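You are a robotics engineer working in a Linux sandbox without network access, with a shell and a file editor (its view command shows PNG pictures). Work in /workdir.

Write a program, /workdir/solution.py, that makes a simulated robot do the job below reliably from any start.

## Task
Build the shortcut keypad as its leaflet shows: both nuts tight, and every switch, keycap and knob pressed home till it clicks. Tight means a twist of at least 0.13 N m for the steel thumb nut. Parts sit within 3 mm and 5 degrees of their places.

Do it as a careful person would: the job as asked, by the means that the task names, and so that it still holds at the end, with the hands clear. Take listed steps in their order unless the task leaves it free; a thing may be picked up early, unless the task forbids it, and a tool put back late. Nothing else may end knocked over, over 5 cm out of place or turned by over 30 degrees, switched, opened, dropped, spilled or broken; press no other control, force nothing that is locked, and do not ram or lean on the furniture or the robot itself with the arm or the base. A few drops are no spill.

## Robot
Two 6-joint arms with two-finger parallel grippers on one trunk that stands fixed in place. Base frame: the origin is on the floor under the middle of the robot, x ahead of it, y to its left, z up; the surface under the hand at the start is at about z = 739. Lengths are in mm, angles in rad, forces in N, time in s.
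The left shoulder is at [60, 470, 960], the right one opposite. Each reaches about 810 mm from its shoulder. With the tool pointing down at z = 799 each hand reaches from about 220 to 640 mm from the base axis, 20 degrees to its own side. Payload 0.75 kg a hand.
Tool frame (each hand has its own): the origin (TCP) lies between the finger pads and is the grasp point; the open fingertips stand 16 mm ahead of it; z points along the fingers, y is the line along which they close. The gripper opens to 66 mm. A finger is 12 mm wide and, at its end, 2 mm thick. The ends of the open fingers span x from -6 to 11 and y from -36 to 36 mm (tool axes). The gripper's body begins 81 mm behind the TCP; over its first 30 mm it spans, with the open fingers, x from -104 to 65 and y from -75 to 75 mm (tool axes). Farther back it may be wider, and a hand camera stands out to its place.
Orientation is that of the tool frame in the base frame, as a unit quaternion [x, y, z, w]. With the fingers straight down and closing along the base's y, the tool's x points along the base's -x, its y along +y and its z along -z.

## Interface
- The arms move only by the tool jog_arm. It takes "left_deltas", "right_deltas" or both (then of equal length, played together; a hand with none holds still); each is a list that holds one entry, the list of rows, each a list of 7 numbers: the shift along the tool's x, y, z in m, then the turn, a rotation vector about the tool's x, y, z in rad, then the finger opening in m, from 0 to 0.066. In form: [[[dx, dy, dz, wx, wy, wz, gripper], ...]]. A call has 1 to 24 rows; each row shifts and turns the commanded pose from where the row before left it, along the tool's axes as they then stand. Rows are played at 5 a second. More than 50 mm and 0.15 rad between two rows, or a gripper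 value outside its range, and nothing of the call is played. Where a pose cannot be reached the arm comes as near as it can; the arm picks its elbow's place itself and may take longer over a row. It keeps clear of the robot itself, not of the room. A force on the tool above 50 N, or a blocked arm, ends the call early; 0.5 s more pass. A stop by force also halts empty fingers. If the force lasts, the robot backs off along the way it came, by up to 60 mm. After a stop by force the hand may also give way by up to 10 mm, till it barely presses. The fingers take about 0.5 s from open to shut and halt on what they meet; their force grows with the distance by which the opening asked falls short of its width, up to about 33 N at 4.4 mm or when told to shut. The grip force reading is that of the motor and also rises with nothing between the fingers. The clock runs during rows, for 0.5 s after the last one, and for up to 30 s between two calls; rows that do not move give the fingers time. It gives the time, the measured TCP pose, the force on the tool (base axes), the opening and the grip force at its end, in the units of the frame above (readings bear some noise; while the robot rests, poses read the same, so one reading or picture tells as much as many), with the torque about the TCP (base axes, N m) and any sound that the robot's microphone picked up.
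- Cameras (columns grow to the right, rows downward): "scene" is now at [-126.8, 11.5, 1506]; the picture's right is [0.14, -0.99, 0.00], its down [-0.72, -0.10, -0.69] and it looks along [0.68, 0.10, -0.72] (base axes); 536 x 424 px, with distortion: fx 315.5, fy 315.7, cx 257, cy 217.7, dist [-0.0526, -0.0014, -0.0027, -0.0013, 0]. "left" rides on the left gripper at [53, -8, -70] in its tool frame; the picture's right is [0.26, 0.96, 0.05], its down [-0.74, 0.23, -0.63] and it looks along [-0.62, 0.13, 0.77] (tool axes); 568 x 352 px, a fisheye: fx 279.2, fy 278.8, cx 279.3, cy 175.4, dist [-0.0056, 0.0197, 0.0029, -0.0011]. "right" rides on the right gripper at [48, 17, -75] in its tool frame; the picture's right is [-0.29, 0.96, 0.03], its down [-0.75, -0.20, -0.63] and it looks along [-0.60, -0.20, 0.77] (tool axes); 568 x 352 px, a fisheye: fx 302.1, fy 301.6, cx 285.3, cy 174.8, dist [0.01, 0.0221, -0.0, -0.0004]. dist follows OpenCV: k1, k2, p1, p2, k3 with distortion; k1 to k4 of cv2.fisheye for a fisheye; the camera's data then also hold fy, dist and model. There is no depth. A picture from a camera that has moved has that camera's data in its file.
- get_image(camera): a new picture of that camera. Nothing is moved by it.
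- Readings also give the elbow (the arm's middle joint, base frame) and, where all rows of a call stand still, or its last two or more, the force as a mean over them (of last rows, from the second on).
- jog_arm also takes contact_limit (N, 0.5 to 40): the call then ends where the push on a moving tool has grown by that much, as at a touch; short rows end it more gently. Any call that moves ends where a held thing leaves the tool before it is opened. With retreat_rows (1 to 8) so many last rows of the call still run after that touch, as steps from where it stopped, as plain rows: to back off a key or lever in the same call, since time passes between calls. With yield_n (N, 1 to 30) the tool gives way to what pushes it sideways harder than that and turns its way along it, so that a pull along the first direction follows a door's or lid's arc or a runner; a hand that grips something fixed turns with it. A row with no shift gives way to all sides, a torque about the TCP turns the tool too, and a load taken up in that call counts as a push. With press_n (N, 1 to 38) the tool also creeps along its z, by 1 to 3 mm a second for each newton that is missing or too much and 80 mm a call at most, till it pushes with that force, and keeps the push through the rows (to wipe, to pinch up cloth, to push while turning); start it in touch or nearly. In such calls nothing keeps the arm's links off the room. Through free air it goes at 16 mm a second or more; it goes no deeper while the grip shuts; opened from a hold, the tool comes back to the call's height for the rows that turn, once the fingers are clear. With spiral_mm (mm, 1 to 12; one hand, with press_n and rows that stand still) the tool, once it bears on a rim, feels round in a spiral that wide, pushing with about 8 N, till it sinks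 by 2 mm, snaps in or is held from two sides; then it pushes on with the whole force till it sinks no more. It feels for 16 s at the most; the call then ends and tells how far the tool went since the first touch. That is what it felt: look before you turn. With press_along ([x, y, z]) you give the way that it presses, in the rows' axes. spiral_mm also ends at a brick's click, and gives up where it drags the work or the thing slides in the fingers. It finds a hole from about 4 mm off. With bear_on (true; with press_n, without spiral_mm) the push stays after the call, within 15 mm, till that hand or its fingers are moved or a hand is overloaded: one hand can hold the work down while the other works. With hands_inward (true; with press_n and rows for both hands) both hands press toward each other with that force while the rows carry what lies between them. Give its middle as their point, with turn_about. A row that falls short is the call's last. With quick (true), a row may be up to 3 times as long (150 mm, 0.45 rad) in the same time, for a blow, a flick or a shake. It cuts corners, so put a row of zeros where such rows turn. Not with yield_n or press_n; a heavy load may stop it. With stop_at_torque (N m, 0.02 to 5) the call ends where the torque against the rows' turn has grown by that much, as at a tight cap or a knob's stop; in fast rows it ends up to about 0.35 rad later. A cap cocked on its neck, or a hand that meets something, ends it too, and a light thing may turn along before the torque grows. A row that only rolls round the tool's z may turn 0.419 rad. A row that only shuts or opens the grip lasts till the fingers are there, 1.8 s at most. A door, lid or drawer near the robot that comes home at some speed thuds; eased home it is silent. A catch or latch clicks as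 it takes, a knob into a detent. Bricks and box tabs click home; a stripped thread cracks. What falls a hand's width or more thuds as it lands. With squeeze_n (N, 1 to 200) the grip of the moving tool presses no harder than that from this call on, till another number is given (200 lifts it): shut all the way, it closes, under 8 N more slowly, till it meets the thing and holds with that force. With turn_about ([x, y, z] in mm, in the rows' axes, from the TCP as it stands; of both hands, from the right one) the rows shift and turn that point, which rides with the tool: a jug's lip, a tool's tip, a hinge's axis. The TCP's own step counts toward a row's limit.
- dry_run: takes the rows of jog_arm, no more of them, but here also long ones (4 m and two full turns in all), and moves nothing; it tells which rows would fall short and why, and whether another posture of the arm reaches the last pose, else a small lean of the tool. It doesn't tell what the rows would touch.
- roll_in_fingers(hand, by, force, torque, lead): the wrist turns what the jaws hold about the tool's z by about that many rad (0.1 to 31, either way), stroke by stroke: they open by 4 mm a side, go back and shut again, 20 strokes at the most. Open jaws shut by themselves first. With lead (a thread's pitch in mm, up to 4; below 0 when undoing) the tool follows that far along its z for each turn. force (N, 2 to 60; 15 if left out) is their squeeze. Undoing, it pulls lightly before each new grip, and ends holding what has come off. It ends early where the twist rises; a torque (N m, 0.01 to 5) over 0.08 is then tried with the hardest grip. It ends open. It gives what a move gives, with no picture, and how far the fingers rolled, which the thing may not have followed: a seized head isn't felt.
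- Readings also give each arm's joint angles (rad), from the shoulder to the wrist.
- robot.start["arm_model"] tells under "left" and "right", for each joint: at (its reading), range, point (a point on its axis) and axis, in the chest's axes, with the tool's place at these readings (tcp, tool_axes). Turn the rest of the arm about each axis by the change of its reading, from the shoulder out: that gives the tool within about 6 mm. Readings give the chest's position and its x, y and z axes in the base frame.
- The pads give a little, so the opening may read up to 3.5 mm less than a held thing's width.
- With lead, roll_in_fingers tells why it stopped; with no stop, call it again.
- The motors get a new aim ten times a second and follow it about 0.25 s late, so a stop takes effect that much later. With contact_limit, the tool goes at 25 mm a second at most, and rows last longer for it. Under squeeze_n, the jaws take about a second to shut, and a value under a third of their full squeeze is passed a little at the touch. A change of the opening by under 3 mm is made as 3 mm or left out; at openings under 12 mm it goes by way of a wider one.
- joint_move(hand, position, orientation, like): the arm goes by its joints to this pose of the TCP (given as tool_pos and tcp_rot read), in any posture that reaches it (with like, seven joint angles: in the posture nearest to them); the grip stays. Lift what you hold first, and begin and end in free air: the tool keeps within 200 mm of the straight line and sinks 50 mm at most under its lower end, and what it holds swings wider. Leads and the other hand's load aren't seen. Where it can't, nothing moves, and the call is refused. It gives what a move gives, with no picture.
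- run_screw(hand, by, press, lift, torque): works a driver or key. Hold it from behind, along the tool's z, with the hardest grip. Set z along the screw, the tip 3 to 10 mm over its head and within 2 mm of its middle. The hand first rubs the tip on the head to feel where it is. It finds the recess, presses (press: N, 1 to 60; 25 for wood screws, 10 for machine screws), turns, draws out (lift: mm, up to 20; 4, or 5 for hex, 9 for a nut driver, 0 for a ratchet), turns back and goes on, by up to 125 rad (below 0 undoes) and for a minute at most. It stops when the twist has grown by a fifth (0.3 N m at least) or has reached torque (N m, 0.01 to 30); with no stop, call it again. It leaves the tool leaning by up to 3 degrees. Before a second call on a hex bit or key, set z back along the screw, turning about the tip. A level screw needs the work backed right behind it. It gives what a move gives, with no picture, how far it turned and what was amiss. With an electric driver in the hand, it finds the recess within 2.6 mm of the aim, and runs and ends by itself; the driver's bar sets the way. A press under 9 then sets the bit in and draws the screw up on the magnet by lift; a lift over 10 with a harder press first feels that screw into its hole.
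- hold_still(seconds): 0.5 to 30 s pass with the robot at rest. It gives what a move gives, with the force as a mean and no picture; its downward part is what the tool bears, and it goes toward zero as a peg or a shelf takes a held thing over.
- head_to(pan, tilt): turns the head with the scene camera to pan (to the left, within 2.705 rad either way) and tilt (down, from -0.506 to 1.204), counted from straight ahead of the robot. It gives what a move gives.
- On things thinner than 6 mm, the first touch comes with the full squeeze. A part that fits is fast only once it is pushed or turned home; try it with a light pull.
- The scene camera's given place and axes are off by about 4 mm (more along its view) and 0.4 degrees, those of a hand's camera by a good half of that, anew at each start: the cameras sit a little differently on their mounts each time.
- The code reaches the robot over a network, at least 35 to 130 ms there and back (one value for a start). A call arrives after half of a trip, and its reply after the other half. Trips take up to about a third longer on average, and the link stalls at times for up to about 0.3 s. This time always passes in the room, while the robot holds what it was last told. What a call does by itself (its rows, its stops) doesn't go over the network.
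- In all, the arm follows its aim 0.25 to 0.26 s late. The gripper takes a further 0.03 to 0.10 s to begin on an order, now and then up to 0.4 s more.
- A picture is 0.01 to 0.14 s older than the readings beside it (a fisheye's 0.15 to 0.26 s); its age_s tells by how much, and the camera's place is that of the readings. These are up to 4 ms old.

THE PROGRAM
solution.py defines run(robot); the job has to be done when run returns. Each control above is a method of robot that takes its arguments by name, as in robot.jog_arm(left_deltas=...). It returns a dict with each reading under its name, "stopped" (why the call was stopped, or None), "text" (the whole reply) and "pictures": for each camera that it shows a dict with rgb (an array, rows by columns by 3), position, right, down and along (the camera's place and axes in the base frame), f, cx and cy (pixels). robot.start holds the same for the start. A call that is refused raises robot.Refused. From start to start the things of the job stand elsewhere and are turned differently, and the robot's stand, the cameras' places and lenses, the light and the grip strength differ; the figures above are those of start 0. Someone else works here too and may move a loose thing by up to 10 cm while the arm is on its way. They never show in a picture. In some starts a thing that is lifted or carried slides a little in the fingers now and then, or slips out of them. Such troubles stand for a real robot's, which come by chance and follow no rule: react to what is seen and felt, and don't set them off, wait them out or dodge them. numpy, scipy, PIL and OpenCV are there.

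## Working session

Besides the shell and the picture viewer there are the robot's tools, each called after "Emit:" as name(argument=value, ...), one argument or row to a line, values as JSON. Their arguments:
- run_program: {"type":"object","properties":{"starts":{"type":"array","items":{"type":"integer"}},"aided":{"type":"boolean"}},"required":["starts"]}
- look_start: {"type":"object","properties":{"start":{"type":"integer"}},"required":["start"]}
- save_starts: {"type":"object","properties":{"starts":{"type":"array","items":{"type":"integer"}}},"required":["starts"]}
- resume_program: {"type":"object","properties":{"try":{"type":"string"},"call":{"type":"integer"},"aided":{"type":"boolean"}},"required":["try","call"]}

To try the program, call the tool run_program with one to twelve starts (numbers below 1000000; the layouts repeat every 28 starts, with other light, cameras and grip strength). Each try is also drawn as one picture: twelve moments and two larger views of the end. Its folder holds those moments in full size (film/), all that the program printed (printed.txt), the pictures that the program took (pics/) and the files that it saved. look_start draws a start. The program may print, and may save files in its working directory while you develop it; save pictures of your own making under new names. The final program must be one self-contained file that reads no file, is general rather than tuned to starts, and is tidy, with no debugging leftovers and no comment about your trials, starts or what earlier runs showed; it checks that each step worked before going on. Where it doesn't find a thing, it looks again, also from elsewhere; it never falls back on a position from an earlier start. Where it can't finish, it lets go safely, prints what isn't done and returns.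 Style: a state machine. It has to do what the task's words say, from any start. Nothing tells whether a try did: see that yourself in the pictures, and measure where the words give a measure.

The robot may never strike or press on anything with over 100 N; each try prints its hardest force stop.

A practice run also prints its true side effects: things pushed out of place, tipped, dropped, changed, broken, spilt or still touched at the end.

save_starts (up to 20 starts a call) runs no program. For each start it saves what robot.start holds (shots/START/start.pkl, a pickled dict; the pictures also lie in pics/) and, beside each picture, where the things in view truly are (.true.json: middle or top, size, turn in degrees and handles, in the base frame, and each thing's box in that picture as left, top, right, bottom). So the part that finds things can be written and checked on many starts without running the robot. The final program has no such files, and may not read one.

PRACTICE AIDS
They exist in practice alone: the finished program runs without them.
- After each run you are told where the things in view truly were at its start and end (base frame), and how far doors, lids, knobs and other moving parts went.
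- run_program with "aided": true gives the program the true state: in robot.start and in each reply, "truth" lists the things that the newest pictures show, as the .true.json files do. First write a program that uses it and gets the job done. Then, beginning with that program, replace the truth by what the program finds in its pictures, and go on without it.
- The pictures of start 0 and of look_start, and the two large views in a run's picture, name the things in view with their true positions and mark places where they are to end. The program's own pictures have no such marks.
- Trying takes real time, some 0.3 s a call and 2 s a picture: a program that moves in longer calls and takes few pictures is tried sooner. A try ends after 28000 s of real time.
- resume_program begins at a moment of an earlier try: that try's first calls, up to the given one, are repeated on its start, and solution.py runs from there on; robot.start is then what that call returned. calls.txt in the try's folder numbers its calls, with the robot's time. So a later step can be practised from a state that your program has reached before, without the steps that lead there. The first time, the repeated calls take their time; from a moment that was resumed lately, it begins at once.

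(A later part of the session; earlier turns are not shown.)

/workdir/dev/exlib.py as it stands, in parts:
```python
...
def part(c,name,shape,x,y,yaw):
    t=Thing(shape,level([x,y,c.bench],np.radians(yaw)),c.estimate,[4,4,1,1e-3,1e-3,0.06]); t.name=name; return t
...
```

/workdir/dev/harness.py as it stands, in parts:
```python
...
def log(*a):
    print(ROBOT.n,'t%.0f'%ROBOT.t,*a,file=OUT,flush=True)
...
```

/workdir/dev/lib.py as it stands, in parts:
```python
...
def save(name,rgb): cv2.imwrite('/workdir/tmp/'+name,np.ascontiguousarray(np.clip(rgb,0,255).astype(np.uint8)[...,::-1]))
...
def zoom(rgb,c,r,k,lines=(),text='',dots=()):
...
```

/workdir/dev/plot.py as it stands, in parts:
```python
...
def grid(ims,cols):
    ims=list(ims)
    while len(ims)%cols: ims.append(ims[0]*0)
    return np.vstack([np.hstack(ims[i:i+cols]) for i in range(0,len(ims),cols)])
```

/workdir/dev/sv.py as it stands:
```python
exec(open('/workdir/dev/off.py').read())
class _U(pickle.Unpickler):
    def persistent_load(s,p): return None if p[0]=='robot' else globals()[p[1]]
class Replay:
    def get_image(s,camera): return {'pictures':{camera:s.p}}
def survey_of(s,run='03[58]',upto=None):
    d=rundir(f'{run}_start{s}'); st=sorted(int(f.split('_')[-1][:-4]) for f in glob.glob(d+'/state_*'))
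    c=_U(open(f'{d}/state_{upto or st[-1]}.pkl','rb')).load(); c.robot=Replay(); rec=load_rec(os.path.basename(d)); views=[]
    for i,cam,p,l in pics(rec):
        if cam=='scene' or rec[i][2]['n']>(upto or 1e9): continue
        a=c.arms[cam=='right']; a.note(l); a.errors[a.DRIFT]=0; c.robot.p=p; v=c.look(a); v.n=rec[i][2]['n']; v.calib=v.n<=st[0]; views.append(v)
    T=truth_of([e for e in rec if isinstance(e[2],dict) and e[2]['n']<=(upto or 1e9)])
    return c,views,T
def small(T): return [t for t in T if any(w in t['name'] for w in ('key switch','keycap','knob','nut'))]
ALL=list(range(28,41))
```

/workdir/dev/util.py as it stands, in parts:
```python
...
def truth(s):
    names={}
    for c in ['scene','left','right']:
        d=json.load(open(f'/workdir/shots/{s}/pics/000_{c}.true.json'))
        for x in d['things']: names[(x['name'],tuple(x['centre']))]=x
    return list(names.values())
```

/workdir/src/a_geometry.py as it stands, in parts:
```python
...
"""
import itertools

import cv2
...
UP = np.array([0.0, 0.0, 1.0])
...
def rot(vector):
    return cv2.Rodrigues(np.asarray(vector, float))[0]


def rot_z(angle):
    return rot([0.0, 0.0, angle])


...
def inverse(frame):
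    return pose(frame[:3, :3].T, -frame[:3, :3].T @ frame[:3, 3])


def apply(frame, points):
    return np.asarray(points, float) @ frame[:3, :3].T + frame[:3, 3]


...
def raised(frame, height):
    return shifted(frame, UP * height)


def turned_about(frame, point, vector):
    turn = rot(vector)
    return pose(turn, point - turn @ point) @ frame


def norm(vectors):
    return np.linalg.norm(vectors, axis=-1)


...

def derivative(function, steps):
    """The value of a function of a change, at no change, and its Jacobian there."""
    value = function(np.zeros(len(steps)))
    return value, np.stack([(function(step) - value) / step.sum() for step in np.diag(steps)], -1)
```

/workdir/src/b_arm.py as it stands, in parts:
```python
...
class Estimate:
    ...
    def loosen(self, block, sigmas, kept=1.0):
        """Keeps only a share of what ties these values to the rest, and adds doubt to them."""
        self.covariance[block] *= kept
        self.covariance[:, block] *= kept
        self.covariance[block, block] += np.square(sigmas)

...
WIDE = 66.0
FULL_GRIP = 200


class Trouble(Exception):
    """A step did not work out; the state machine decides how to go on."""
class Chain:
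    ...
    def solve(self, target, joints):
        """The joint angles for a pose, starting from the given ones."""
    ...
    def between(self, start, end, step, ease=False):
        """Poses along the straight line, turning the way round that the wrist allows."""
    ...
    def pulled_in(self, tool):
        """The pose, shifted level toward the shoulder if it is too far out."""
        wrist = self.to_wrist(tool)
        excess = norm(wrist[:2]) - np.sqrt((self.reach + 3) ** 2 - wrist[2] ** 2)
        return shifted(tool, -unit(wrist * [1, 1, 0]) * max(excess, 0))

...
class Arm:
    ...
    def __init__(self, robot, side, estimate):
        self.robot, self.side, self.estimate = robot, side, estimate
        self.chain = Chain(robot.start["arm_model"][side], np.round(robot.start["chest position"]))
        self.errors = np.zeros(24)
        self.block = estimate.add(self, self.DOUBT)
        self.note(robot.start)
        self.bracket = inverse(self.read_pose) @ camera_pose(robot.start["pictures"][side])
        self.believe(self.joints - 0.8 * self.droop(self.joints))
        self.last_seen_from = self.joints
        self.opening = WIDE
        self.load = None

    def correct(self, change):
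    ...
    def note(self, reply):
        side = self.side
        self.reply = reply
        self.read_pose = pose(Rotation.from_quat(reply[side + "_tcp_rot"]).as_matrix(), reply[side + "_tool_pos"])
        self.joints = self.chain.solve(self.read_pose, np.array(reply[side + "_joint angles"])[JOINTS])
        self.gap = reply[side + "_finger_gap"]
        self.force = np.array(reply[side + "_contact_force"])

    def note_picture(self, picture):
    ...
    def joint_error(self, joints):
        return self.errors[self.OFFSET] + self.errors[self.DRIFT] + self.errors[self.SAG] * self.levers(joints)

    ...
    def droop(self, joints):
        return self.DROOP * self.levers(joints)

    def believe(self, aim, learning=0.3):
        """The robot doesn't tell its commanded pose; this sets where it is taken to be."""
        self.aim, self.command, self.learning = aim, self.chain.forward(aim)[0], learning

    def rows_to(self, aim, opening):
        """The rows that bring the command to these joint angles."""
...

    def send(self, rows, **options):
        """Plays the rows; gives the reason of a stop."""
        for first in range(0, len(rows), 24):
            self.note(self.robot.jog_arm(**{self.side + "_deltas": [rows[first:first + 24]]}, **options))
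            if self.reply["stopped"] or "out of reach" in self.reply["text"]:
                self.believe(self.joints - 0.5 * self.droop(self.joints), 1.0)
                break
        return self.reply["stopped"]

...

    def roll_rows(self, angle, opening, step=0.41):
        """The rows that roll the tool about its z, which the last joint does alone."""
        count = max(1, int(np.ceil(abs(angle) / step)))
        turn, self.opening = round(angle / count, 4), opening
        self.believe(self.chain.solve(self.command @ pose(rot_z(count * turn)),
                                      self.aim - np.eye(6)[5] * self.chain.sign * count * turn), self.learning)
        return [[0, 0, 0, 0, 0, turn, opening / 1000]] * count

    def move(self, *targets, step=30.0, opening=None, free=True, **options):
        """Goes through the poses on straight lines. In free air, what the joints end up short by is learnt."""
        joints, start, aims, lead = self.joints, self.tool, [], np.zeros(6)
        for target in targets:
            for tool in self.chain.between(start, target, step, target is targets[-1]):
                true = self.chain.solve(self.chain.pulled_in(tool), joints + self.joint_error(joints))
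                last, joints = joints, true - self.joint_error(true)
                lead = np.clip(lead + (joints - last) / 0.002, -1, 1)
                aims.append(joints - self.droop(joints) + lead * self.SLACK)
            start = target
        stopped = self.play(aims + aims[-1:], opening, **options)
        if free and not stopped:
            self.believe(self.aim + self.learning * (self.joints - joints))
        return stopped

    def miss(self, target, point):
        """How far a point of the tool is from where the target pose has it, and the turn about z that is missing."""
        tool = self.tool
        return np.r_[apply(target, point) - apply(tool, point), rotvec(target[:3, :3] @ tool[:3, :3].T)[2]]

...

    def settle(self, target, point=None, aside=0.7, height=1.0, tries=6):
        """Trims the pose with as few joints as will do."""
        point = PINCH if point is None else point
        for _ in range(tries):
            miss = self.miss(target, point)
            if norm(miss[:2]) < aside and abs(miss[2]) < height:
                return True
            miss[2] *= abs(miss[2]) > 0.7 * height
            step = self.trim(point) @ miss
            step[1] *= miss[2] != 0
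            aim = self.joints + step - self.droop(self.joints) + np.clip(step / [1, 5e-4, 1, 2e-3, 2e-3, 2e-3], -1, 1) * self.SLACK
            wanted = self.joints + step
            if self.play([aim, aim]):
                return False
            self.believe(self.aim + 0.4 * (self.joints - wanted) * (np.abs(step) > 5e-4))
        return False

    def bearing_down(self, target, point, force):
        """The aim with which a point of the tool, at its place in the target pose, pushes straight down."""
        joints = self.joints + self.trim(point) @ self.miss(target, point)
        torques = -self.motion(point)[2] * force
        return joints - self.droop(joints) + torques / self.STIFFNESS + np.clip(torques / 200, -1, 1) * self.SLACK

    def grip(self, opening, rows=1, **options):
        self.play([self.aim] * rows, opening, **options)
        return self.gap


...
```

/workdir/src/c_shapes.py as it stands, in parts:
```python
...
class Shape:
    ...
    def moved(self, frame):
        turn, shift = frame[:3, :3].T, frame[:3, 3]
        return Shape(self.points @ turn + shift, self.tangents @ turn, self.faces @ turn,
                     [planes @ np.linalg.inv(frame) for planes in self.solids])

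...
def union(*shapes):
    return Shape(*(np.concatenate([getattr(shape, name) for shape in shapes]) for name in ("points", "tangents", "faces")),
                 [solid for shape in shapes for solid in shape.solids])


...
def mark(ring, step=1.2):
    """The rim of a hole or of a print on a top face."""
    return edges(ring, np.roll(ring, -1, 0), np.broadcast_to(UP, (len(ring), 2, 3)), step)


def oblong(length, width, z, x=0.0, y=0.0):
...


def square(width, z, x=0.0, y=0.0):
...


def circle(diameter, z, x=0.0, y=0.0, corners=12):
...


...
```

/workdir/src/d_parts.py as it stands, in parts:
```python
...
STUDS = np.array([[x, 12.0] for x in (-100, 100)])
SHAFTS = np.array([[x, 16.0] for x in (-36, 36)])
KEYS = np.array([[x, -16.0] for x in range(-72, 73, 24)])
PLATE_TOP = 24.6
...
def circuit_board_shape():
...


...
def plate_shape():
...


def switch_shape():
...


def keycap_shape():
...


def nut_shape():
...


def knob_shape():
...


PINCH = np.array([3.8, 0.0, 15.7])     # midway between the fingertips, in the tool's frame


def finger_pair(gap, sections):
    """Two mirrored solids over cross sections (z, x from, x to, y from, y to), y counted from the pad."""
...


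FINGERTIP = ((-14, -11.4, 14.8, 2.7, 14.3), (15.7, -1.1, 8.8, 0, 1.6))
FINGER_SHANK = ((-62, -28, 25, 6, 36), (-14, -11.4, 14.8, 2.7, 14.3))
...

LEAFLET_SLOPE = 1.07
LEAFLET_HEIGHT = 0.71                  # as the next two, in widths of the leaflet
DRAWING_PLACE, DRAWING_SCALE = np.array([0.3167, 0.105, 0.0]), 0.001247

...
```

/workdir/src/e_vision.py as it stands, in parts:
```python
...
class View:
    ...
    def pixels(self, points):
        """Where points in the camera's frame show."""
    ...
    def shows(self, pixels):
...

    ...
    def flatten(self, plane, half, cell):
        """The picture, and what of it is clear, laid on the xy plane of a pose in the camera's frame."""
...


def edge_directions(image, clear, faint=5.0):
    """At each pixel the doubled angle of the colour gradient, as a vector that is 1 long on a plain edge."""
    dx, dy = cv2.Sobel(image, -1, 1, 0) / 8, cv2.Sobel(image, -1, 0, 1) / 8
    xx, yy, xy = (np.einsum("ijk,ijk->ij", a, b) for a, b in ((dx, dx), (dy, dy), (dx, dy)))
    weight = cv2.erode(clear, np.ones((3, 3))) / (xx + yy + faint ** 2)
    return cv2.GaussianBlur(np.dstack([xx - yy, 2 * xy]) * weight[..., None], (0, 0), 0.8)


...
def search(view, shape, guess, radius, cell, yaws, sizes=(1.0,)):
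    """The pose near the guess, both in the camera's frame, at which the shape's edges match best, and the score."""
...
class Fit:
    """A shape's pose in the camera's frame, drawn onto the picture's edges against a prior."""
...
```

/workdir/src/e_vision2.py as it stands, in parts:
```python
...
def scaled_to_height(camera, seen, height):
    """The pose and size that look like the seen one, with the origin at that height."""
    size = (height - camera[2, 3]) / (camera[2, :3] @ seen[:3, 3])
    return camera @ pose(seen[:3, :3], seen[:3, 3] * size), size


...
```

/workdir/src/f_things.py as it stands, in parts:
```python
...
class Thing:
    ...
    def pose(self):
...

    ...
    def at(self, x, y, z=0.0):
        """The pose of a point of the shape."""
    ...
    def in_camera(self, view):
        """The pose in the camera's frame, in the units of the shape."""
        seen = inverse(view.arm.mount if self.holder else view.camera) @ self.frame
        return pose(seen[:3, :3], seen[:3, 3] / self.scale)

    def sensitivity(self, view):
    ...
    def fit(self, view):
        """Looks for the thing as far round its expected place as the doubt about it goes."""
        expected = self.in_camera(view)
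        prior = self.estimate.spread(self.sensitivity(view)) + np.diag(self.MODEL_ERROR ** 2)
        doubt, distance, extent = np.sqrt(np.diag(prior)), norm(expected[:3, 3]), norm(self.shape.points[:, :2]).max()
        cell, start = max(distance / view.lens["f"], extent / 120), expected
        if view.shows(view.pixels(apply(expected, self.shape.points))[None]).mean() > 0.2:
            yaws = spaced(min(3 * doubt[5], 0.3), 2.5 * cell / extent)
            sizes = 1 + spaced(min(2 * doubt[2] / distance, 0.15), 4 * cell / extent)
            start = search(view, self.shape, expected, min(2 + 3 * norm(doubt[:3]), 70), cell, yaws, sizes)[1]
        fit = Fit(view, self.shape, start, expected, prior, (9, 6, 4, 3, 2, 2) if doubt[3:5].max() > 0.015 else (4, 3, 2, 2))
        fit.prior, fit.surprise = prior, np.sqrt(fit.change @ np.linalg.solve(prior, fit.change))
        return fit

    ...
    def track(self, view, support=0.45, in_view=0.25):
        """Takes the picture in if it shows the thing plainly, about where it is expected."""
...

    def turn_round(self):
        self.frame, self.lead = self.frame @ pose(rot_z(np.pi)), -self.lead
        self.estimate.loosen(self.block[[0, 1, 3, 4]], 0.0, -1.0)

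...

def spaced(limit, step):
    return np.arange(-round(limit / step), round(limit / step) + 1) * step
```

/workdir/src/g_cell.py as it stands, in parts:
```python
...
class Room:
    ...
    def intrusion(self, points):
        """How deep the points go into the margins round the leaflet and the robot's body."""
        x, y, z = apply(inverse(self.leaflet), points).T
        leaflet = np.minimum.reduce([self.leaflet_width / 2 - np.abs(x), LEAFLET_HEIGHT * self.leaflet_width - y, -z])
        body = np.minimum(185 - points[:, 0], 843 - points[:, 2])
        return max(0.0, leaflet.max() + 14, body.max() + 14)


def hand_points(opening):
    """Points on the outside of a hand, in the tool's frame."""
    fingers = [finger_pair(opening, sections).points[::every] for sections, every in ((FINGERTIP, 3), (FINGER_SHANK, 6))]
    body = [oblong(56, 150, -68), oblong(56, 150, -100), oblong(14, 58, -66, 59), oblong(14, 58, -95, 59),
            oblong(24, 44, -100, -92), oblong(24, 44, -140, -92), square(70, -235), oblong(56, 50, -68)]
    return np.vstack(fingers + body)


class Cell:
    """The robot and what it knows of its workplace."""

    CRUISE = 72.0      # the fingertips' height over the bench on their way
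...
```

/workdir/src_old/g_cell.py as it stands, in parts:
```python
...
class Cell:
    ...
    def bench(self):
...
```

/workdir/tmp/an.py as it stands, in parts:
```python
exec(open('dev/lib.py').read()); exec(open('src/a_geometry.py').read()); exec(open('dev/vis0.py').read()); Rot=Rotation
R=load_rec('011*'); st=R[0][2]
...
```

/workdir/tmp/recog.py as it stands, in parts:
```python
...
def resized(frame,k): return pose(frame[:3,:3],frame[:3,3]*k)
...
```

```bash
cd /workdir && cat > tmp/b.py <<'E'
exec(open('dev/sv.py').read())
import util
c,views,T=survey_of(40); t=[t for t in T if t['name']=='orange key switch']; print(t); p=np.array(t[0]['centre'])+[0,0,3]; ims=[]
print(apply(inverse(c.room.leaflet),p),c.room.leaflet_width)
for v in views:
    q=apply(inverse(v.camera),p); u=v.pixels(q)
    if v.shows(u[None,None])[0,0] and norm(q)<420: ims.append(zoom(v.lens['rgb'],u,40,2.5,text=str(v.n)))
save('m.png',grid(ims,8))
for s in sorted(int(x) for x in os.listdir('shots')):
    for t in small(util.truth(s)):
        if t['tilt']>3: print(s,t['name'],t['centre'],t['tilt'],t['size'],t['foot_top_z'])
E
python3 tmp/b.py
```

```text
[{'name': 'orange key switch', 'centre': [588.0, 263.0, 739.0], 'size': [14.0, 14.0, 17.0], 'yaw': 14.0, 'tilt': 0, 'foot_top_z': [731.0, 748.0]}]
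[-215.01   20.26  -13.63] 438.2198350405197
12 orange key switch [586.0, 276.0, 735.0] 81 [14.0, 14.0, 17.0] [727.0, 743.0]
```

View /workdir/tmp/m.png

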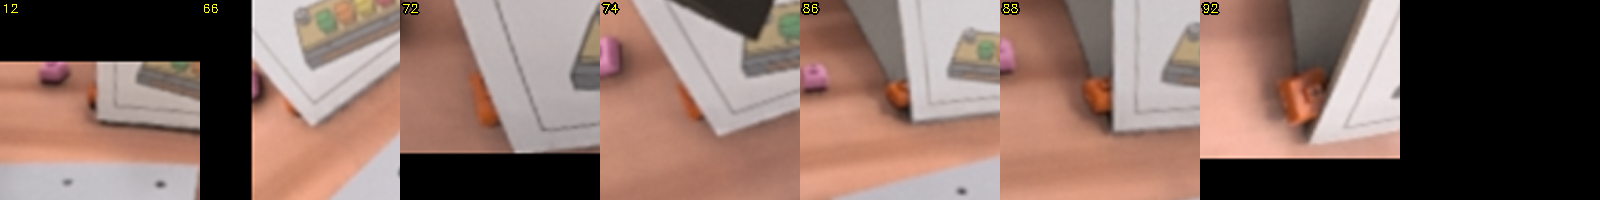

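```bash
cd /workdir && cat > tmp/sweep.py <<'E'
exec(open('dev/sv.py').read())
CELL, MIDDLE, HALF = 2.0, np.array([490.0, 0.0]), np.array([160, 270])
y, x = np.mgrid[-HALF[1]:HALF[1] + 1, -HALF[0]:HALF[0] + 1] * CELL
G=np.dstack([x,y])+MIDDLE
def relief(views,bench):
    Z=np.arange(-5,62,5.); A=[]
    for z in Z:
        total=weight=sq=0
        for v in views:
            cam=v.cam; im,ok=v.flatten(inverse(cam)@pose(position=[*MIDDLE,bench+z]),HALF,CELL)
            w=ok*v.w; e=edge_directions(im,ok,7.0)*w[...,None]
            total=total+e; weight=weight+w; sq=sq+np.dstack([(e*e).sum(-1),w*w])
        A.append(cv2.GaussianBlur((((total**2).sum(-1)-sq[...,0])/(weight**2-sq[...,1]+0.3)).astype(np.float32),(0,0),1.5))
    A=np.array(A); return Z[A.argmax(0)],A.max(0),A[:3].max(0)
ims=[]
for s in (35,38,40):
    c,views,T=survey_of(s); t0=time.time()
    for v in views:
        v.cam=v.camera; h=v.cam[2,3]-c.room.bench; v.w=np.minimum(1,(200*h/(h*h+((G-v.cam[:2,3])**2).sum(-1)))**1.5).astype(np.float32)
    H,S,S0=relief([v for v in views if not v.calib],c.room.bench); print(time.time()-t0)
    col=cv2.applyColorMap(np.clip(H*4,0,255).astype(np.uint8),cv2.COLORMAP_JET)[...,::-1]*np.clip(S*6,0,1)[...,None]
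    ims.append(col.transpose(1,0,2)[::-1,::-1])
save('m.png',grid(ims,3))
E
python3 tmp/sweep.py
```

```text
6.310467481613159
4.882972002029419
4.875561475753784
```

View /workdir/tmp/m.png

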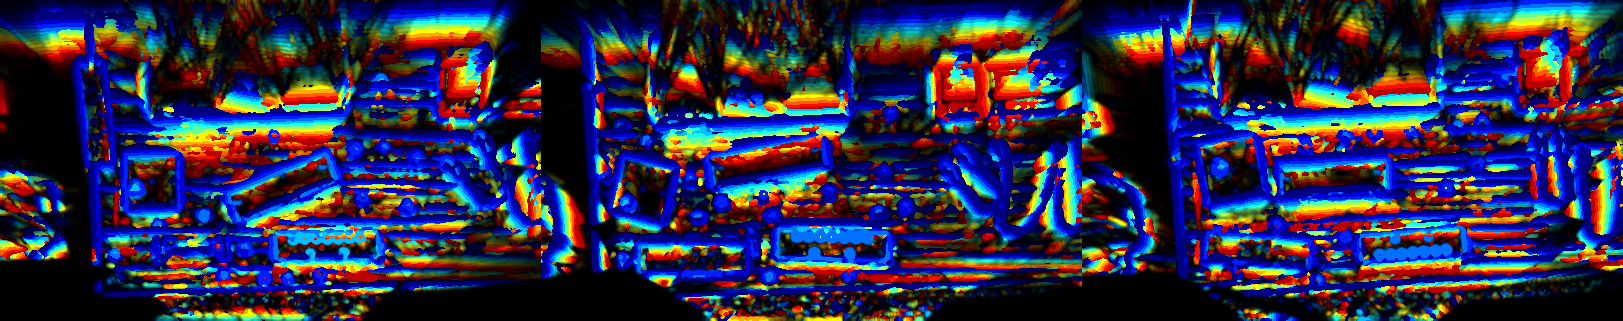

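```bash
cd /workdir && cat > tmp/bare.py <<'E'
exec(open('dev/sv.py').read())
CELL, MIDDLE, HALF = 1.25, np.array([490.0, 0.0]), np.array([260, 440])
y, x = np.mgrid[-HALF[1]:HALF[1] + 1, -HALF[0]:HALF[0] + 1] * CELL
G=np.dstack([x,y])+MIDDLE
def bare(views,bench):
    total=weight=0; F=[]
    for v in views:
        cam=v.camera; im,ok=v.flatten(inverse(cam)@pose(position=[*MIDDLE,bench+9]),HALF,CELL)
        h=cam[2,3]-bench; w=cv2.erode(ok,np.ones((21,21)))*(200*h/(h*h+((G-cam[:2,3])**2).sum(-1)))**5
        F.append((v,im,w.astype(np.float32)))
    core=(np.abs(G-[440,-30])<[110,250]).all(-1)
    for side in ('left','right'):
        wood=np.median(np.vstack([im[(w>0.05)&core][::20] for v,im,w in F if v.arm.side==side]),0)
        for v,im,w in F:
            if v.arm.side!=side: continue
            lg=np.log((im+10)/(wood+10)).astype(np.float32); m=lg.mean(-1)
            tint=norm(lg-m[...,None]); g=np.hypot(norm(cv2.Sobel(lg,-1,1,0)),norm(cv2.Sobel(lg,-1,0,1)))/8
            b=np.dstack([(tint<0.22)&(m>-0.7),cv2.GaussianBlur(g,(0,0),1.5)<0.06])
            total=total+b*w[...,None]; weight=weight+w
    return total/(weight[...,None]+0.01)
ims=[]
for s in ALL[1:]:
    c,views,T=survey_of(s); t0=time.time()
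    B=bare([v for v in views if not v.calib],c.room.bench)
    ims.append(cv2.resize((B[...,[0,1,1]]*255).transpose(1,0,2)[::-1,::-1],None,fx=.45,fy=.45))
save('m.png',grid(ims,4))
E
python3 tmp/bare.py
```

```text
(no output)
```

View /workdir/tmp/m.png

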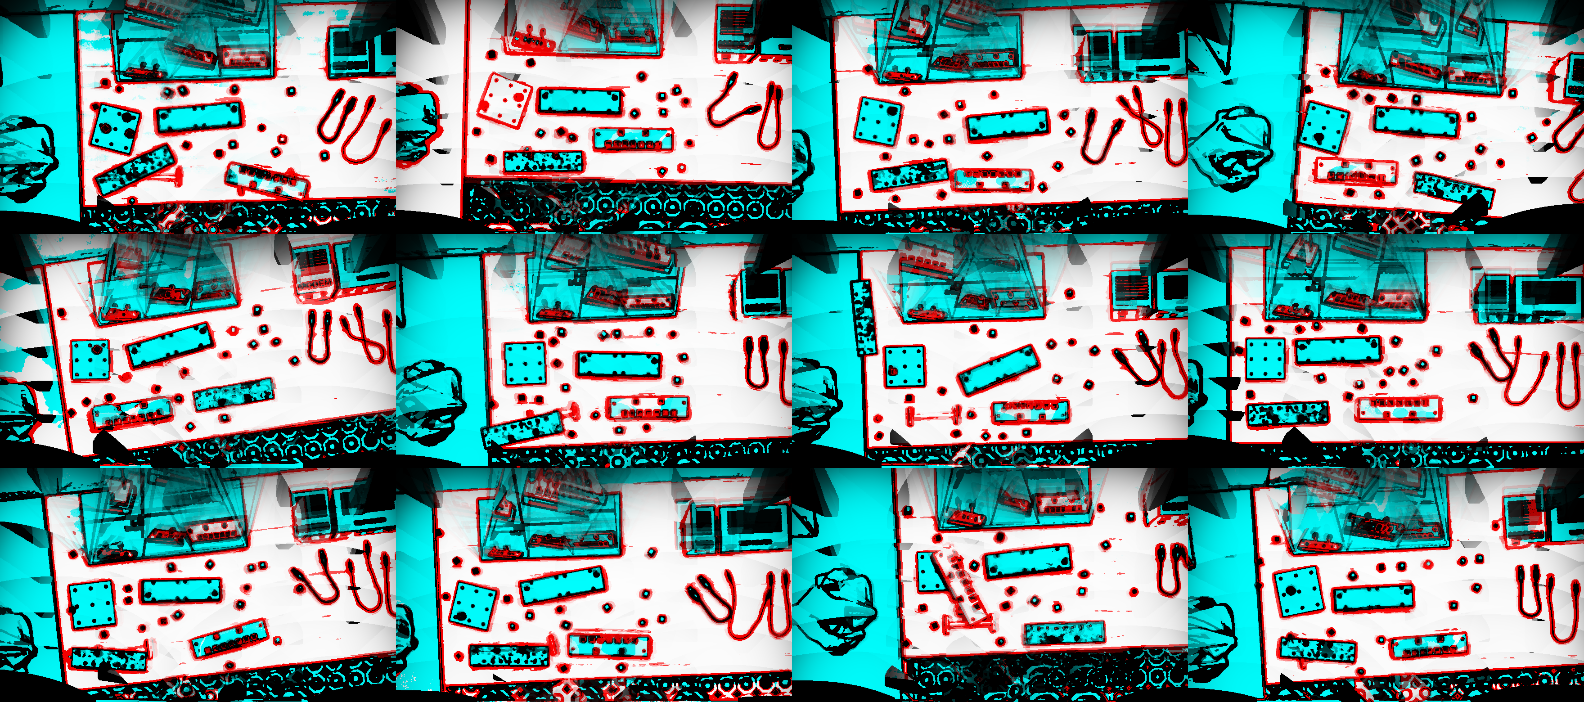

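```bash
cd /workdir && python3 - <<'E'
p='src/a_geometry.py'; s=open(p).read()
s=s.replace('import itertools\n','import enum\nimport itertools\n')
s=s.replace('''def turned_about(frame, point, vector):
    turn = rot(vector)
    return pose(turn, point - turn @ point) @ frame
''','''def resized(frame, factor):
    return pose(frame[:3, :3], frame[:3, 3] * factor)


def turned(frame, count):
    """The pose and its equals after each of so many parts of a full turn about its z."""
    return [frame @ pose(rot_z(2 * np.pi * i / count)) for i in range(count)]
''')
s=s.replace('''def derivative(''','''def spaced(limit, step):
    return np.arange(-round(limit / step), round(limit / step) + 1) * step


def cheapest(options):
    """The option whose first entry, its cost, is least."""
    return min(options, key=lambda option: option[0])


def derivative(''')
open(p,'w').write(s)

p='src/b_arm.py'; s=open(p).read()
s=s.replace('''        self.note(robot.start)
''','''        self.clicks = 0
        self.note(robot.start)
''').replace('''        self.opening = WIDE
        self.load = None
''','''        self.opening = WIDE
''')
s=s.replace('''        self.force = np.array(reply[side + "_contact_force"])
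''','''        self.twist = -self.read_pose[:3, 2] @ reply[side + "_torque"]
        self.clicks += any(sound in str(reply.get("heard")) for sound in ("snap", "click"))
''')
a=s.index('    def move(self'); b=s.index('    def miss(')
s=s[:a]+'''    def aims_along(self, tools):
        """The aims that lead the tool through these poses, and the joint angles that it should end at."""
        joints, aims, lead = self.joints, [], np.zeros(6)
        for tool in tools:
            true = self.chain.solve(self.chain.pulled_in(tool), joints + self.joint_error(joints))
            last, joints = joints, true - self.joint_error(true)
            lead = np.clip(lead + (joints - last) / 0.002, -1, 1)
            aims.append(joints - self.droop(joints) + lead * self.SLACK)
        return aims + aims[-1:], joints

    def move(self, *targets, step=30.0, opening=None, free=True):
        """Goes through the poses on straight lines. In free air, what the joints end up short by is learnt."""
        aims, joints = self.aims_along(tool for start, end in zip((self.tool, *targets), targets)
                                       for tool in self.chain.between(start, end, step, end is targets[-1]))
        self.play(aims, opening)
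        if free:
            self.believe(self.aim + self.learning * np.clip(self.joints - joints, -0.03, 0.03))

'''+s[b:]
a=s.index('    def send(self'); b=s.index('    def roll_rows(')
s=s[:a]+'''    def take_reply(self, reply):
        """After a stop, or where a row fell short, the robot has set its command anew."""
        self.note(reply)
        if reply["stopped"] or "out of reach" in reply["text"]:
            self.believe(self.joints - 0.5 * self.droop(self.joints), 1.0)
        return reply["stopped"]

    def jog(self, rows, **options):
        return self.take_reply(self.robot.jog_arm(**{self.side + "_deltas": [rows]}, **options))

    def play(self, aims, opening=None):
        opening, aims = self.opening if opening is None else opening, list(aims)
        while aims:
            rows = []
            while aims and len(rows) <= 20:
                rows += self.rows_to(aims.pop(0), opening)
            if self.jog(rows):
                raise Trouble(f"the {self.side} arm was stopped: {self.reply['stopped']}")

'''+s[b:]
s=s.replace('''            if self.play([aim, aim]):
                return False
''','''            self.play([aim, aim])
''')
s=s.replace('''    def grip(self, opening, rows=1, **options):
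        self.play([self.aim] * rows, opening, **options)
        return self.gap
''','''    def press(self, point, *forces):
        self.play([self.bearing_down(self.tool, point, force) for force in (*forces, forces[-1])])

    def peck(self, target, point, lift):
        """Lifts a point of the tool over its place in the target pose and lets it sink through there, barely pushing."""
        joints = self.joints + self.trim(point) @ self.miss(raised(target, lift), point)
        above = joints - self.droop(joints) + np.clip((joints - self.joints) / 0.002, -1, 1) * self.SLACK
        heights = [*np.arange(lift - 1, -3, -1.0), -3, -3]
        self.play([above, above] + [self.bearing_down(raised(target, z), point, 0.5 + 0.5 * (z < -1.5)) for z in heights])

    def feel_about(self, target, point, depth, zigzag, sweep, roll=0.0):
        """Bears lightly on a rim and moves the wrist to and fro, so that a point of the tool finds its hole."""
        trim = self.trim(point)
        joints = self.joints + trim @ self.miss(target, point)
        middle = joints - self.droop(joints) + [0, self.SLACK[1] - trim[1, 2] * depth, 0.001 * depth, 0, 0, 0]
        strokes = [middle + [0, 0, 0, sweep * along, zigzag * (-1) ** i, roll * along]
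                   for i, along in enumerate(np.linspace(-1, 1, 9))]
        self.play([*np.repeat([middle, *strokes], 2, 0), middle])

    def grip(self, opening):
        self.play([self.aim], opening)
        return self.gap
''')
s=s.replace('''    def settle(self, target, point=None, aside=0.7, height=1.0, tries=6):
        """Trims the pose with as few joints as will do."""
        point = PINCH if point is None else point
''','''    def settle(self, target, point=PINCH, aside=0.7, height=1.0, tries=6):
        """Trims the pose with as few joints as will do."""
''').replace('FULL_GRIP = 200\n',"PINCH = np.array([3.8, 0.0, 15.7])     # midway between the fingertips, in the tool's frame\n")
open(p,'w').write(s)

p='src/d_parts.py'; s=open(p).read()
s=s.replace('''PINCH = np.array([3.8, 0.0, 15.7])     # midway between the fingertips, in the tool's frame
''','''class Lie:
    """A way for a part to rest: its pose over the level frame under it, and how it can be held then."""

    def __init__(self, kind, tip):
        self.kind, self.tip = kind, tip
        points = kind.shape.points @ rot([0, tip, 0]).T
        low, high = points.min(0), points.max(0)
        self.pose = pose(rot([0, tip, 0]), [-(low[0] + high[0]) / 2, 0, -low[2]]) if tip else pose()
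        self.shape = kind.shape.moved(self.pose)
        on_side = 0 < tip < 3
        self.symmetry = 1 if on_side else kind.symmetry
        self.holds = turned(pose(position=0.3 * (high - low) * UP), 1 + on_side) if tip else kind.holds
        self.yaws = [0] if self.symmetry == ROUND else np.arange(0, 2 * np.pi / self.symmetry - 0.01, np.pi / 16)


class Kind:
    """A kind of part. Rim and home are its heights over the bench where it first meets its seat, and when it is fitted."""

    def __init__(self, name, shape, width, holds, symmetry, places, rim, home, tips=()):
        self.name, self.shape, self.width, self.holds, self.symmetry = name, shape, width, holds, symmetry
        self.places, self.rim, self.home = places, rim, home
        self.lies = [Lie(self, tip) for tip in (0, *tips)]


def holds(height, places=((0, 0),), turns=1):
    return [hold for at in places for hold in turned(pose(position=[*at, height]), turns)]


ROUND = 12
CIRCUIT_BOARD = Kind("circuit board", circuit_board_shape(), 10.8, holds(2.9, SHAFTS, 4), 1, [(0, 0)], 29.7, 18.0)
PLATE = Kind("switch plate", plate_shape(), 58.1, holds(-0.5, [(0, 0), (-30, 0), (30, 0)], 2), 1, [(0, 0)], 29.7, 19.6)
NUT = Kind("thumb nut", nut_shape(), 15.0, holds(3.0, [(-2.8, 0)]), ROUND, STUDS, 29.7, PLATE_TOP, [1.57])
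SWITCH = Kind("switch", switch_shape(), 15.0, holds(9.3), 4, KEYS, 21.3, 16.8, [1.38, 1.85])
KEYCAP = Kind("keycap", keycap_shape(), 18.0, holds(3.0), 4, KEYS, 34.4, 29.0, [1.78, np.pi])
KNOB = Kind("knob", knob_shape(), 16.6, holds(7.0), ROUND, SHAFTS, 38.0, 26.3, [1.6, np.pi])
BOARDS, SMALL_PARTS = (CIRCUIT_BOARD, PLATE), (NUT, SWITCH, KEYCAP, KNOB)
''')
s=s.rstrip('\n')+'''


def drawing_shape():
    """The leaflet's drawing of the keypad from above."""
    return union(mark(oblong(235.6, 67.6, 0), 5), *(mark(square(16.5, 0, *at), 5) for at in KEYS),
                 *(mark(circle(17, 0, *at), 5) for at in SHAFTS))


'''
s=s.replace('''

LEAFLET_SLOPE =''','''

def hand_points(opening):
    """Points on the outside of a hand, in the tool's frame."""
    fingers = [finger_pair(opening, sections).points[::every] for sections, every in ((FINGERTIP, 2), (FINGER_SHANK, 8))]
    body = [oblong(56, 150, -68), oblong(56, 150, -100), oblong(14, 58, -66, 59), oblong(14, 58, -95, 59),
            oblong(24, 44, -100, -92), oblong(24, 44, -140, -92), square(70, -235), oblong(56, 50, -68)]
    return np.vstack(fingers + body)


LEAFLET_SLOPE =''')
open(p,'w').write(s)

p='src/e_vision2.py'; s=open(p).read()
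s=s.replace("camera @ pose(seen[:3, :3], seen[:3, 3] * size)","camera @ resized(seen, size)")
open(p,'w').write(s)

p='src/e_vision.py'; s=open(p).read()
s+='''def follow(views, shape, frame, scale, radius, yaws, doubt, noise):
    """Finds a shape in the first picture and refines its pose in the others. Gives the pose and each picture's fit."""
    covariance, fits = np.diag(np.square(doubt)), []
    for view in views:
        expected = resized(inverse(view.camera) @ frame, 1 / scale)
        cell = max(0.6, norm(expected[:3, 3]) / view.lens["f"], norm(shape.points).max() / 120)
        start = search(view, shape, expected, radius, cell, yaws)[1]
        fit = Fit(view, shape, start, expected if fits else start, covariance, (3, 2, 2))
        if fit.support > 0.3 or not fits:
            frame, covariance = view.camera @ resized(fit.pose, scale), fit.covariance + np.diag([noise ** 2] * 3 + [0] * 3)
        radius, yaws = 4 * noise, [0]
        fits.append(fit)
    return frame, fits


'''
open(p,'w').write(s)

p='src/f_things.py'; s=open(p).read()
s=s[:s.index('def spaced')]
s=s.replace('''        seen = inverse(view.arm.mount if self.holder else view.camera) @ self.frame
        return pose(seen[:3, :3], seen[:3, 3] / self.scale)
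''','''        return resized(inverse(view.arm.mount if self.holder else view.camera) @ self.frame, 1 / self.scale)
''').replace("min(3 * doubt[5], 0.3)","min(3 * doubt[5], 0.8)").replace("norm(doubt[:3]), 70)","norm(doubt[:3]), 130)")
s=s.replace('''    def turn_round(self):''','''    def watch(self, view, doubt, **limits):
        """Tracks a thing that may have shifted by about this doubt or, failing that, by several times more."""
        for factor in (1, 7):
            self.loosen(factor * np.asarray(doubt))
            if self.track(view, **limits):
                return True
        return False

    def turn_round(self):''')
open(p,'w').write(s)
E
cat > src/f_world.py <<'E'
# ---------------------------------------------------------------- colours and loose parts

class Palette:
    """The keys' colours on the leaflet, from left to right, as one camera sees them."""

    def __init__(self, view, drawing):
        def patch(x, y, half):
            return np.median(view.flatten(drawing @ pose(position=[x, y, 0]), half, 1.3)[0], (0, 1))

        self.paper = patch(0, -48, (70, 4))
        self.keys = np.array([self.tint(patch(*at, (3, 3))) for at in KEYS])

    def tint(self, colour):
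        """A colour's hue as a direction, which shortens near grey, and its saturation."""
        red, green, blue = colour / self.paper / (colour / self.paper).max()
        chroma = np.array([red - (green + blue) / 2, 0.866 * (green - blue)])
        return np.r_[chroma * norm(chroma) / (chroma @ chroma + 0.17 ** 2), 0.7 * norm(chroma)]


class Sighting:
    """Something that may be a loose part: how well it matches each kind, and each colour of the leaflet."""

    def __init__(self, views, point, scale, palettes, any_lie):
        ball = np.vstack([circle(30, 0, corners=6), circle(30, 18, corners=6)]) + point

        def worth(view):
            camera = view.camera
            clear = view.shows(view.pixels(apply(inverse(camera), ball))[None]).mean()
            return (clear + 0.01) ** 4 * (camera[2, 3] - point[2]) / norm(camera[:3, 3] - point) ** 2

        views = sorted(views, key=worth, reverse=True)[:3]
        weights = [worth(view) ** 2 for view in views]
        self.matches = {}
        for kind in SMALL_PARTS:
            for lie in kind.lies if any_lie else kind.lies[:1]:
                frame, fits = follow(views, lie.shape, pose(position=point + UP), scale, 14, lie.yaws,
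                                     [4, 4, 3.5, 0.003, 0.003, 0.15], 1.3)
                score = np.average([fit.support for fit in fits], weights=weights) * (1.2 if kind is SWITCH else 1)
                score -= 0.06 * (lie.tip > 0)
                if kind not in self.matches or score > self.matches[kind][0]:
                    self.matches[kind] = (score, lie, frame, fits)
        self.kind = max(self.matches, key=lambda kind: self.matches[kind][0])
        self.score, lie, frame, fits = self.matches[self.kind]
        self.position = frame[:3, 3]
        inner = 0.4 * lie.shape.points.mean(0) + 0.6 * lie.shape.points
        distances, brightness = [], []
        for view, fit in zip(views, fits):
            colours, palette = view.colours(view.pixels(apply(fit.pose, inner))[None])[0], palettes[view.arm]
            colour = np.median(colours[np.argsort(colours.sum(1))[:len(colours) // 2]], 0)      # highlights are clipped
            distances.append(norm(np.vstack([palette.keys, np.zeros(3)]) - palette.tint(colour)))
            brightness.append(colour.max())
        self.off_colour = np.average(distances, 0, weights * np.clip(260 - np.array(brightness), 5, 35))
        self.darkness = np.clip((110 - np.average(brightness, weights=weights)) / 35, 0, 1)

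    def unlike(self, kind, number):
        """How little this looks like the part of that kind that goes to its place of that number."""
        score = self.matches[kind][0]
        off_colour = self.off_colour[number if kind in (SWITCH, KEYCAP) else -1]
        return 2 * (0.85 - score) + self.score - score + off_colour + 0.7 * abs(self.darkness - (kind is KNOB))


# ---------------------------------------------------------------- the room

class Room:
    """What the hands must keep clear of: the leaflet, the robot's body and all that lies on the bench."""

    CELL, MIDDLE, HALF = 1.25, np.array([490.0, 0.0]), np.array([260, 440])

    def __init__(self):
        self.bench = self.leaflet = self.leaflet_width = None
        self.cluttered = np.ones(2 * self.HALF[::-1] + 1, np.float32)
        self.clutter_height = self.known_height = 0 * self.cluttered

    def cells(self, points):
        return np.clip(np.round((points[..., :2] - self.MIDDLE) / self.CELL).astype(np.int32) + self.HALF, 0, 2 * self.HALF)

    def grid(self):
        rows, columns = np.indices(self.cluttered.shape, np.float32)
        return (np.dstack([columns, rows]) - self.HALF) * self.CELL + self.MIDDLE

    def disc(self, diameter):
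        return cv2.getStructuringElement(cv2.MORPH_ELLIPSE, (int(diameter / self.CELL) | 1,) * 2)

    def paint(self, layer, points, value):
        return cv2.fillConvexPoly(layer, cv2.convexHull(self.cells(points).astype(np.int32)), value)

    def map(self, views):
        """Notes where the bench is bare wood, and gives the spots where edges run all ways, as they do on a small part."""
        grid, plane = self.grid(), pose(position=[*self.MIDDLE, self.bench + 9])
        middle = (np.abs(grid - self.MIDDLE) < [150, 250]).all(-1)
        weight, bare, busy = 0.002, 0.0, 0.0

        def laid_flat(view):
            camera = view.camera
            image, clear = view.flatten(inverse(camera) @ plane, self.HALF, self.CELL)
            height = camera[2, 3] - self.bench
            nearness = 200 * height / (height ** 2 + ((grid - camera[:2, 3]) ** 2).sum(-1))
            return image, cv2.erode(clear, np.ones((17, 17))) * nearness ** 5

        for arm in {view.arm for view in views}:
            own = [view for view in views if view.arm is arm]
            wood = np.median(np.vstack([image[middle & (worth > 0.05)][::20] for image, worth in map(laid_flat, own)]), 0)
            for image, worth in map(laid_flat, own):
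                xx, yy, xy = gradient_products(image)
                edgy = np.dstack([xx + yy, xx - yy, 2 * xy]) / (xx + yy + 8.0 ** 2)[..., None]
                around = cv2.GaussianBlur(edgy, (0, 0), 6 / self.CELL)
                ratio = np.log((image + 10) / (wood + 10))
                shade = ratio.mean(-1)
                wooden = (norm(ratio - shade[..., None]) < 0.22) & (shade > -0.7)
                bare = bare + worth * (wooden & (cv2.GaussianBlur(edgy[..., 0], (0, 0), 1.5) < 0.45))
                busy, weight = busy + worth * (around[..., 0] - norm(around[..., 1:])), weight + worth
        self.cluttered = np.clip(1.4 - 2 * bare / weight, 0, 1).astype(np.float32)
        busy = cv2.GaussianBlur(busy / weight, (0, 0), 2)
        return grid[(busy == cv2.dilate(busy, np.ones((13, 13)))) & (busy > 0.24)]

    def discount(self, outlines):
        """Takes known things out of the clutter. Of the rest, what is broad is taken to be tall."""
        for outline in outlines:
            self.paint(self.cluttered, outline, 0)
        self.cluttered = cv2.morphologyEx(self.cluttered, cv2.MORPH_OPEN, self.disc(4))
        broad = cv2.morphologyEx((self.cluttered > 0.5).astype(np.uint8), cv2.MORPH_OPEN, self.disc(40))
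        self.clutter_height = 18 + 32 * cv2.dilate(broad, self.disc(16))

    def set_known(self, outlines):
        self.known_height = 0 * self.cluttered
        for outline in sorted(outlines, key=lambda points: points[0, 2]):
            self.paint(self.known_height, outline, outline[:, 2].mean() - self.bench)

    def intrusion(self, points):
        """How deep the points go into the margins round the leaflet and the robot's body."""
        x, y, z = apply(inverse(self.leaflet), points).T
        leaflet = np.minimum.reduce([self.leaflet_width / 2 - np.abs(x), LEAFLET_HEIGHT * self.leaflet_width - y, -z])
        body = np.minimum(190 - points[:, 0], 848 - points[:, 2])
        return max(0.0, leaflet.max() + 10, body.max() + 10)

    def hindrance(self, points):
        """The cost of having a hand at these points."""
        cells, height = tuple(self.cells(points).T[::-1]), points[:, 2] - self.bench
        doubtful = (self.cluttered[cells] * np.clip(self.clutter_height[cells] - height, 0, 10)).mean()
        certain = np.clip(np.maximum(self.known_height[cells], -4.0 + 0 * height) - height, 0, None)[self.known_height[cells] > 0]
        return 0.3 * doubtful + 0.1 * norm(certain) + max(0.0, -4 - height.min()) + (self.intrusion(points) / 10) ** 2

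    def free_spots(self, arms, kept_free=None, count=3):
        """Spots on bare wood, far from all else, that these arms reach well."""
        free = ((self.cluttered < 0.4) & (self.known_height == 0)).astype(np.uint8)
        if kept_free is not None:
            self.paint(free, kept_free, 0)
        grid, spots = self.grid(), []
        cost = (30 / np.clip(self.CELL * cv2.distanceTransform(free, cv2.DIST_L2, 3), 1, 55)) ** 3
        for arm in arms:
            distance = norm(grid - arm.chain.shoulder[:2])
            cost += np.clip(np.abs(distance - 450) - 110, 0, None) / 150 + np.abs(grid[..., 0] - 390) / 1500
        for _ in range(count):
            spots.append(np.r_[grid.reshape(-1, 2)[cost.argmin()], self.bench])
            cost[norm(grid - spots[-1][:2]) < 20] = np.inf
        return spots


E
python3 - <<'E'
p='/workdir/src/e_vision.py'; s=open(p).read()
s=s.replace('''def edge_directions(''','''def gradient_products(image):
    dx, dy = cv2.Sobel(image, -1, 1, 0) / 8, cv2.Sobel(image, -1, 0, 1) / 8
    return (np.einsum("ijk,ijk->ij", a, b) for a, b in ((dx, dx), (dy, dy), (dx, dy)))


def edge_directions(''').replace('''    dx, dy = cv2.Sobel(image, -1, 1, 0) / 8, cv2.Sobel(image, -1, 0, 1) / 8
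    xx, yy, xy = (np.einsum("ijk,ijk->ij", a, b) for a, b in ((dx, dx), (dy, dy), (dx, dy)))
''','''    xx, yy, xy = gradient_products(image)
''')
open(p,'w').write(s)
p='/workdir/src/f_world.py'; s=open(p).read()
s=s.replace("np.clip(np.maximum(self.known_height[cells], -4.0 + 0 * height) - height, 0, None)[self.known_height[cells] > 0]","np.clip(self.known_height[cells] - height, 0, self.known_height[cells])")
open(p,'w').write(s)
E
cat dev/ex8.py dev/ex9.py | cut -c1-260; grep -n 'STATE done' -B1 runs/032_start23/out.txt | cut -c1-150
```

```text
def run(robot):
    robot,c=resume(robot,'022_start23',56)
    for a in c.arms: a.chain.sign=a.sign
    b=c.plate; k=c.keypad
    k.shape=union(base_shape(),circuit_board_shape().at(0,0,18)); k.loosen([1,1,0,0,0,.02])
    a,g,_=plan(c,b,(0,0,-0.5),(0,np.pi),[k.at(0,0,20)])
    G=lambda:b.pose@g
    c.travel(a,raised(G(),60),opening=66); b.track(c.look(a))
    a.move(raised(G(),30),step=12); b.track(c.look(a))
    fine(a,raised(G(),10)); b.track(c.look(a))
    fine(a,G(),None,1.0,0.8)
    a.grip(0); log('gap',a.gap); take(a,b)
    a.move(raised(a.tool,50),step=10); b.track(c.look(a)); log(brief(tru('plate')),a.force)
    save_state(c,'plate held')
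    put_board(c,a,b,19.6,'plate',int(g[0,0]<0))
def run(robot):
    robot=begin(robot); c=load_state('016_start23',26)
    for a in c.arms: a.note(robot.start)
    a=c.arms[0]; k=c.keypad
    def raw(rows,**o):
        a.note(robot.jog_arm(left_deltas=[[[*(np.array(x[:3])/1e3).tolist(),*(np.array(x[3:])/1e3).tolist(),0.066] for x in rows]],**o))
        r=a.reply; R=rot_z(heading(P0[:3,3]-a.chain.shoulder)); p=R.T@(a.read_pose[:3,3]-P0[:3,3])
        return '%4.1f,%4.1f,%3.0f,%3.0f'%(p[0],p[1],(R.T@a.force)[0],(R.T@r['left_torque'])[1]*100)
    Z=[0]*6; E=np.eye(6)
    for be in (0,-0.8):
        P=pose(hand(be),[60+560*np.cos(be),470+560*np.sin(be),850])
        c.travel(a,P); a.play([a.joints+a.bias]); P0=a.read_pose
        for s in (0.8,1.5,3,8):
            log(be,'y',s,' |'.join(raw([E[1]*s*(-1)**i,Z,Z]) for i in range(8)))
        log(be,'wz',' |'.join(raw([E[5]*30*(-1)**i,Z,Z]) for i in range(8)))
        log(be,'z',' |'.join(raw([E[2]*2*(-1)**i,Z,Z]) for i in range(8)))
50-396 t602 ([232.0, 90.0, 730.0], 92.0, 0, [725.0, 734.0])
51:396 t602 STATE done
--
88-435 t658 ([412.0, 11.0, 752.0], -95.0, 0, [743.0, 761.0])
89:435 t658 STATE done
--
124-470 t705 ([413.0, 36.0, 751.0], 176.0, 0, [742.0, 760.0])
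125:470 t705 STATE done
```

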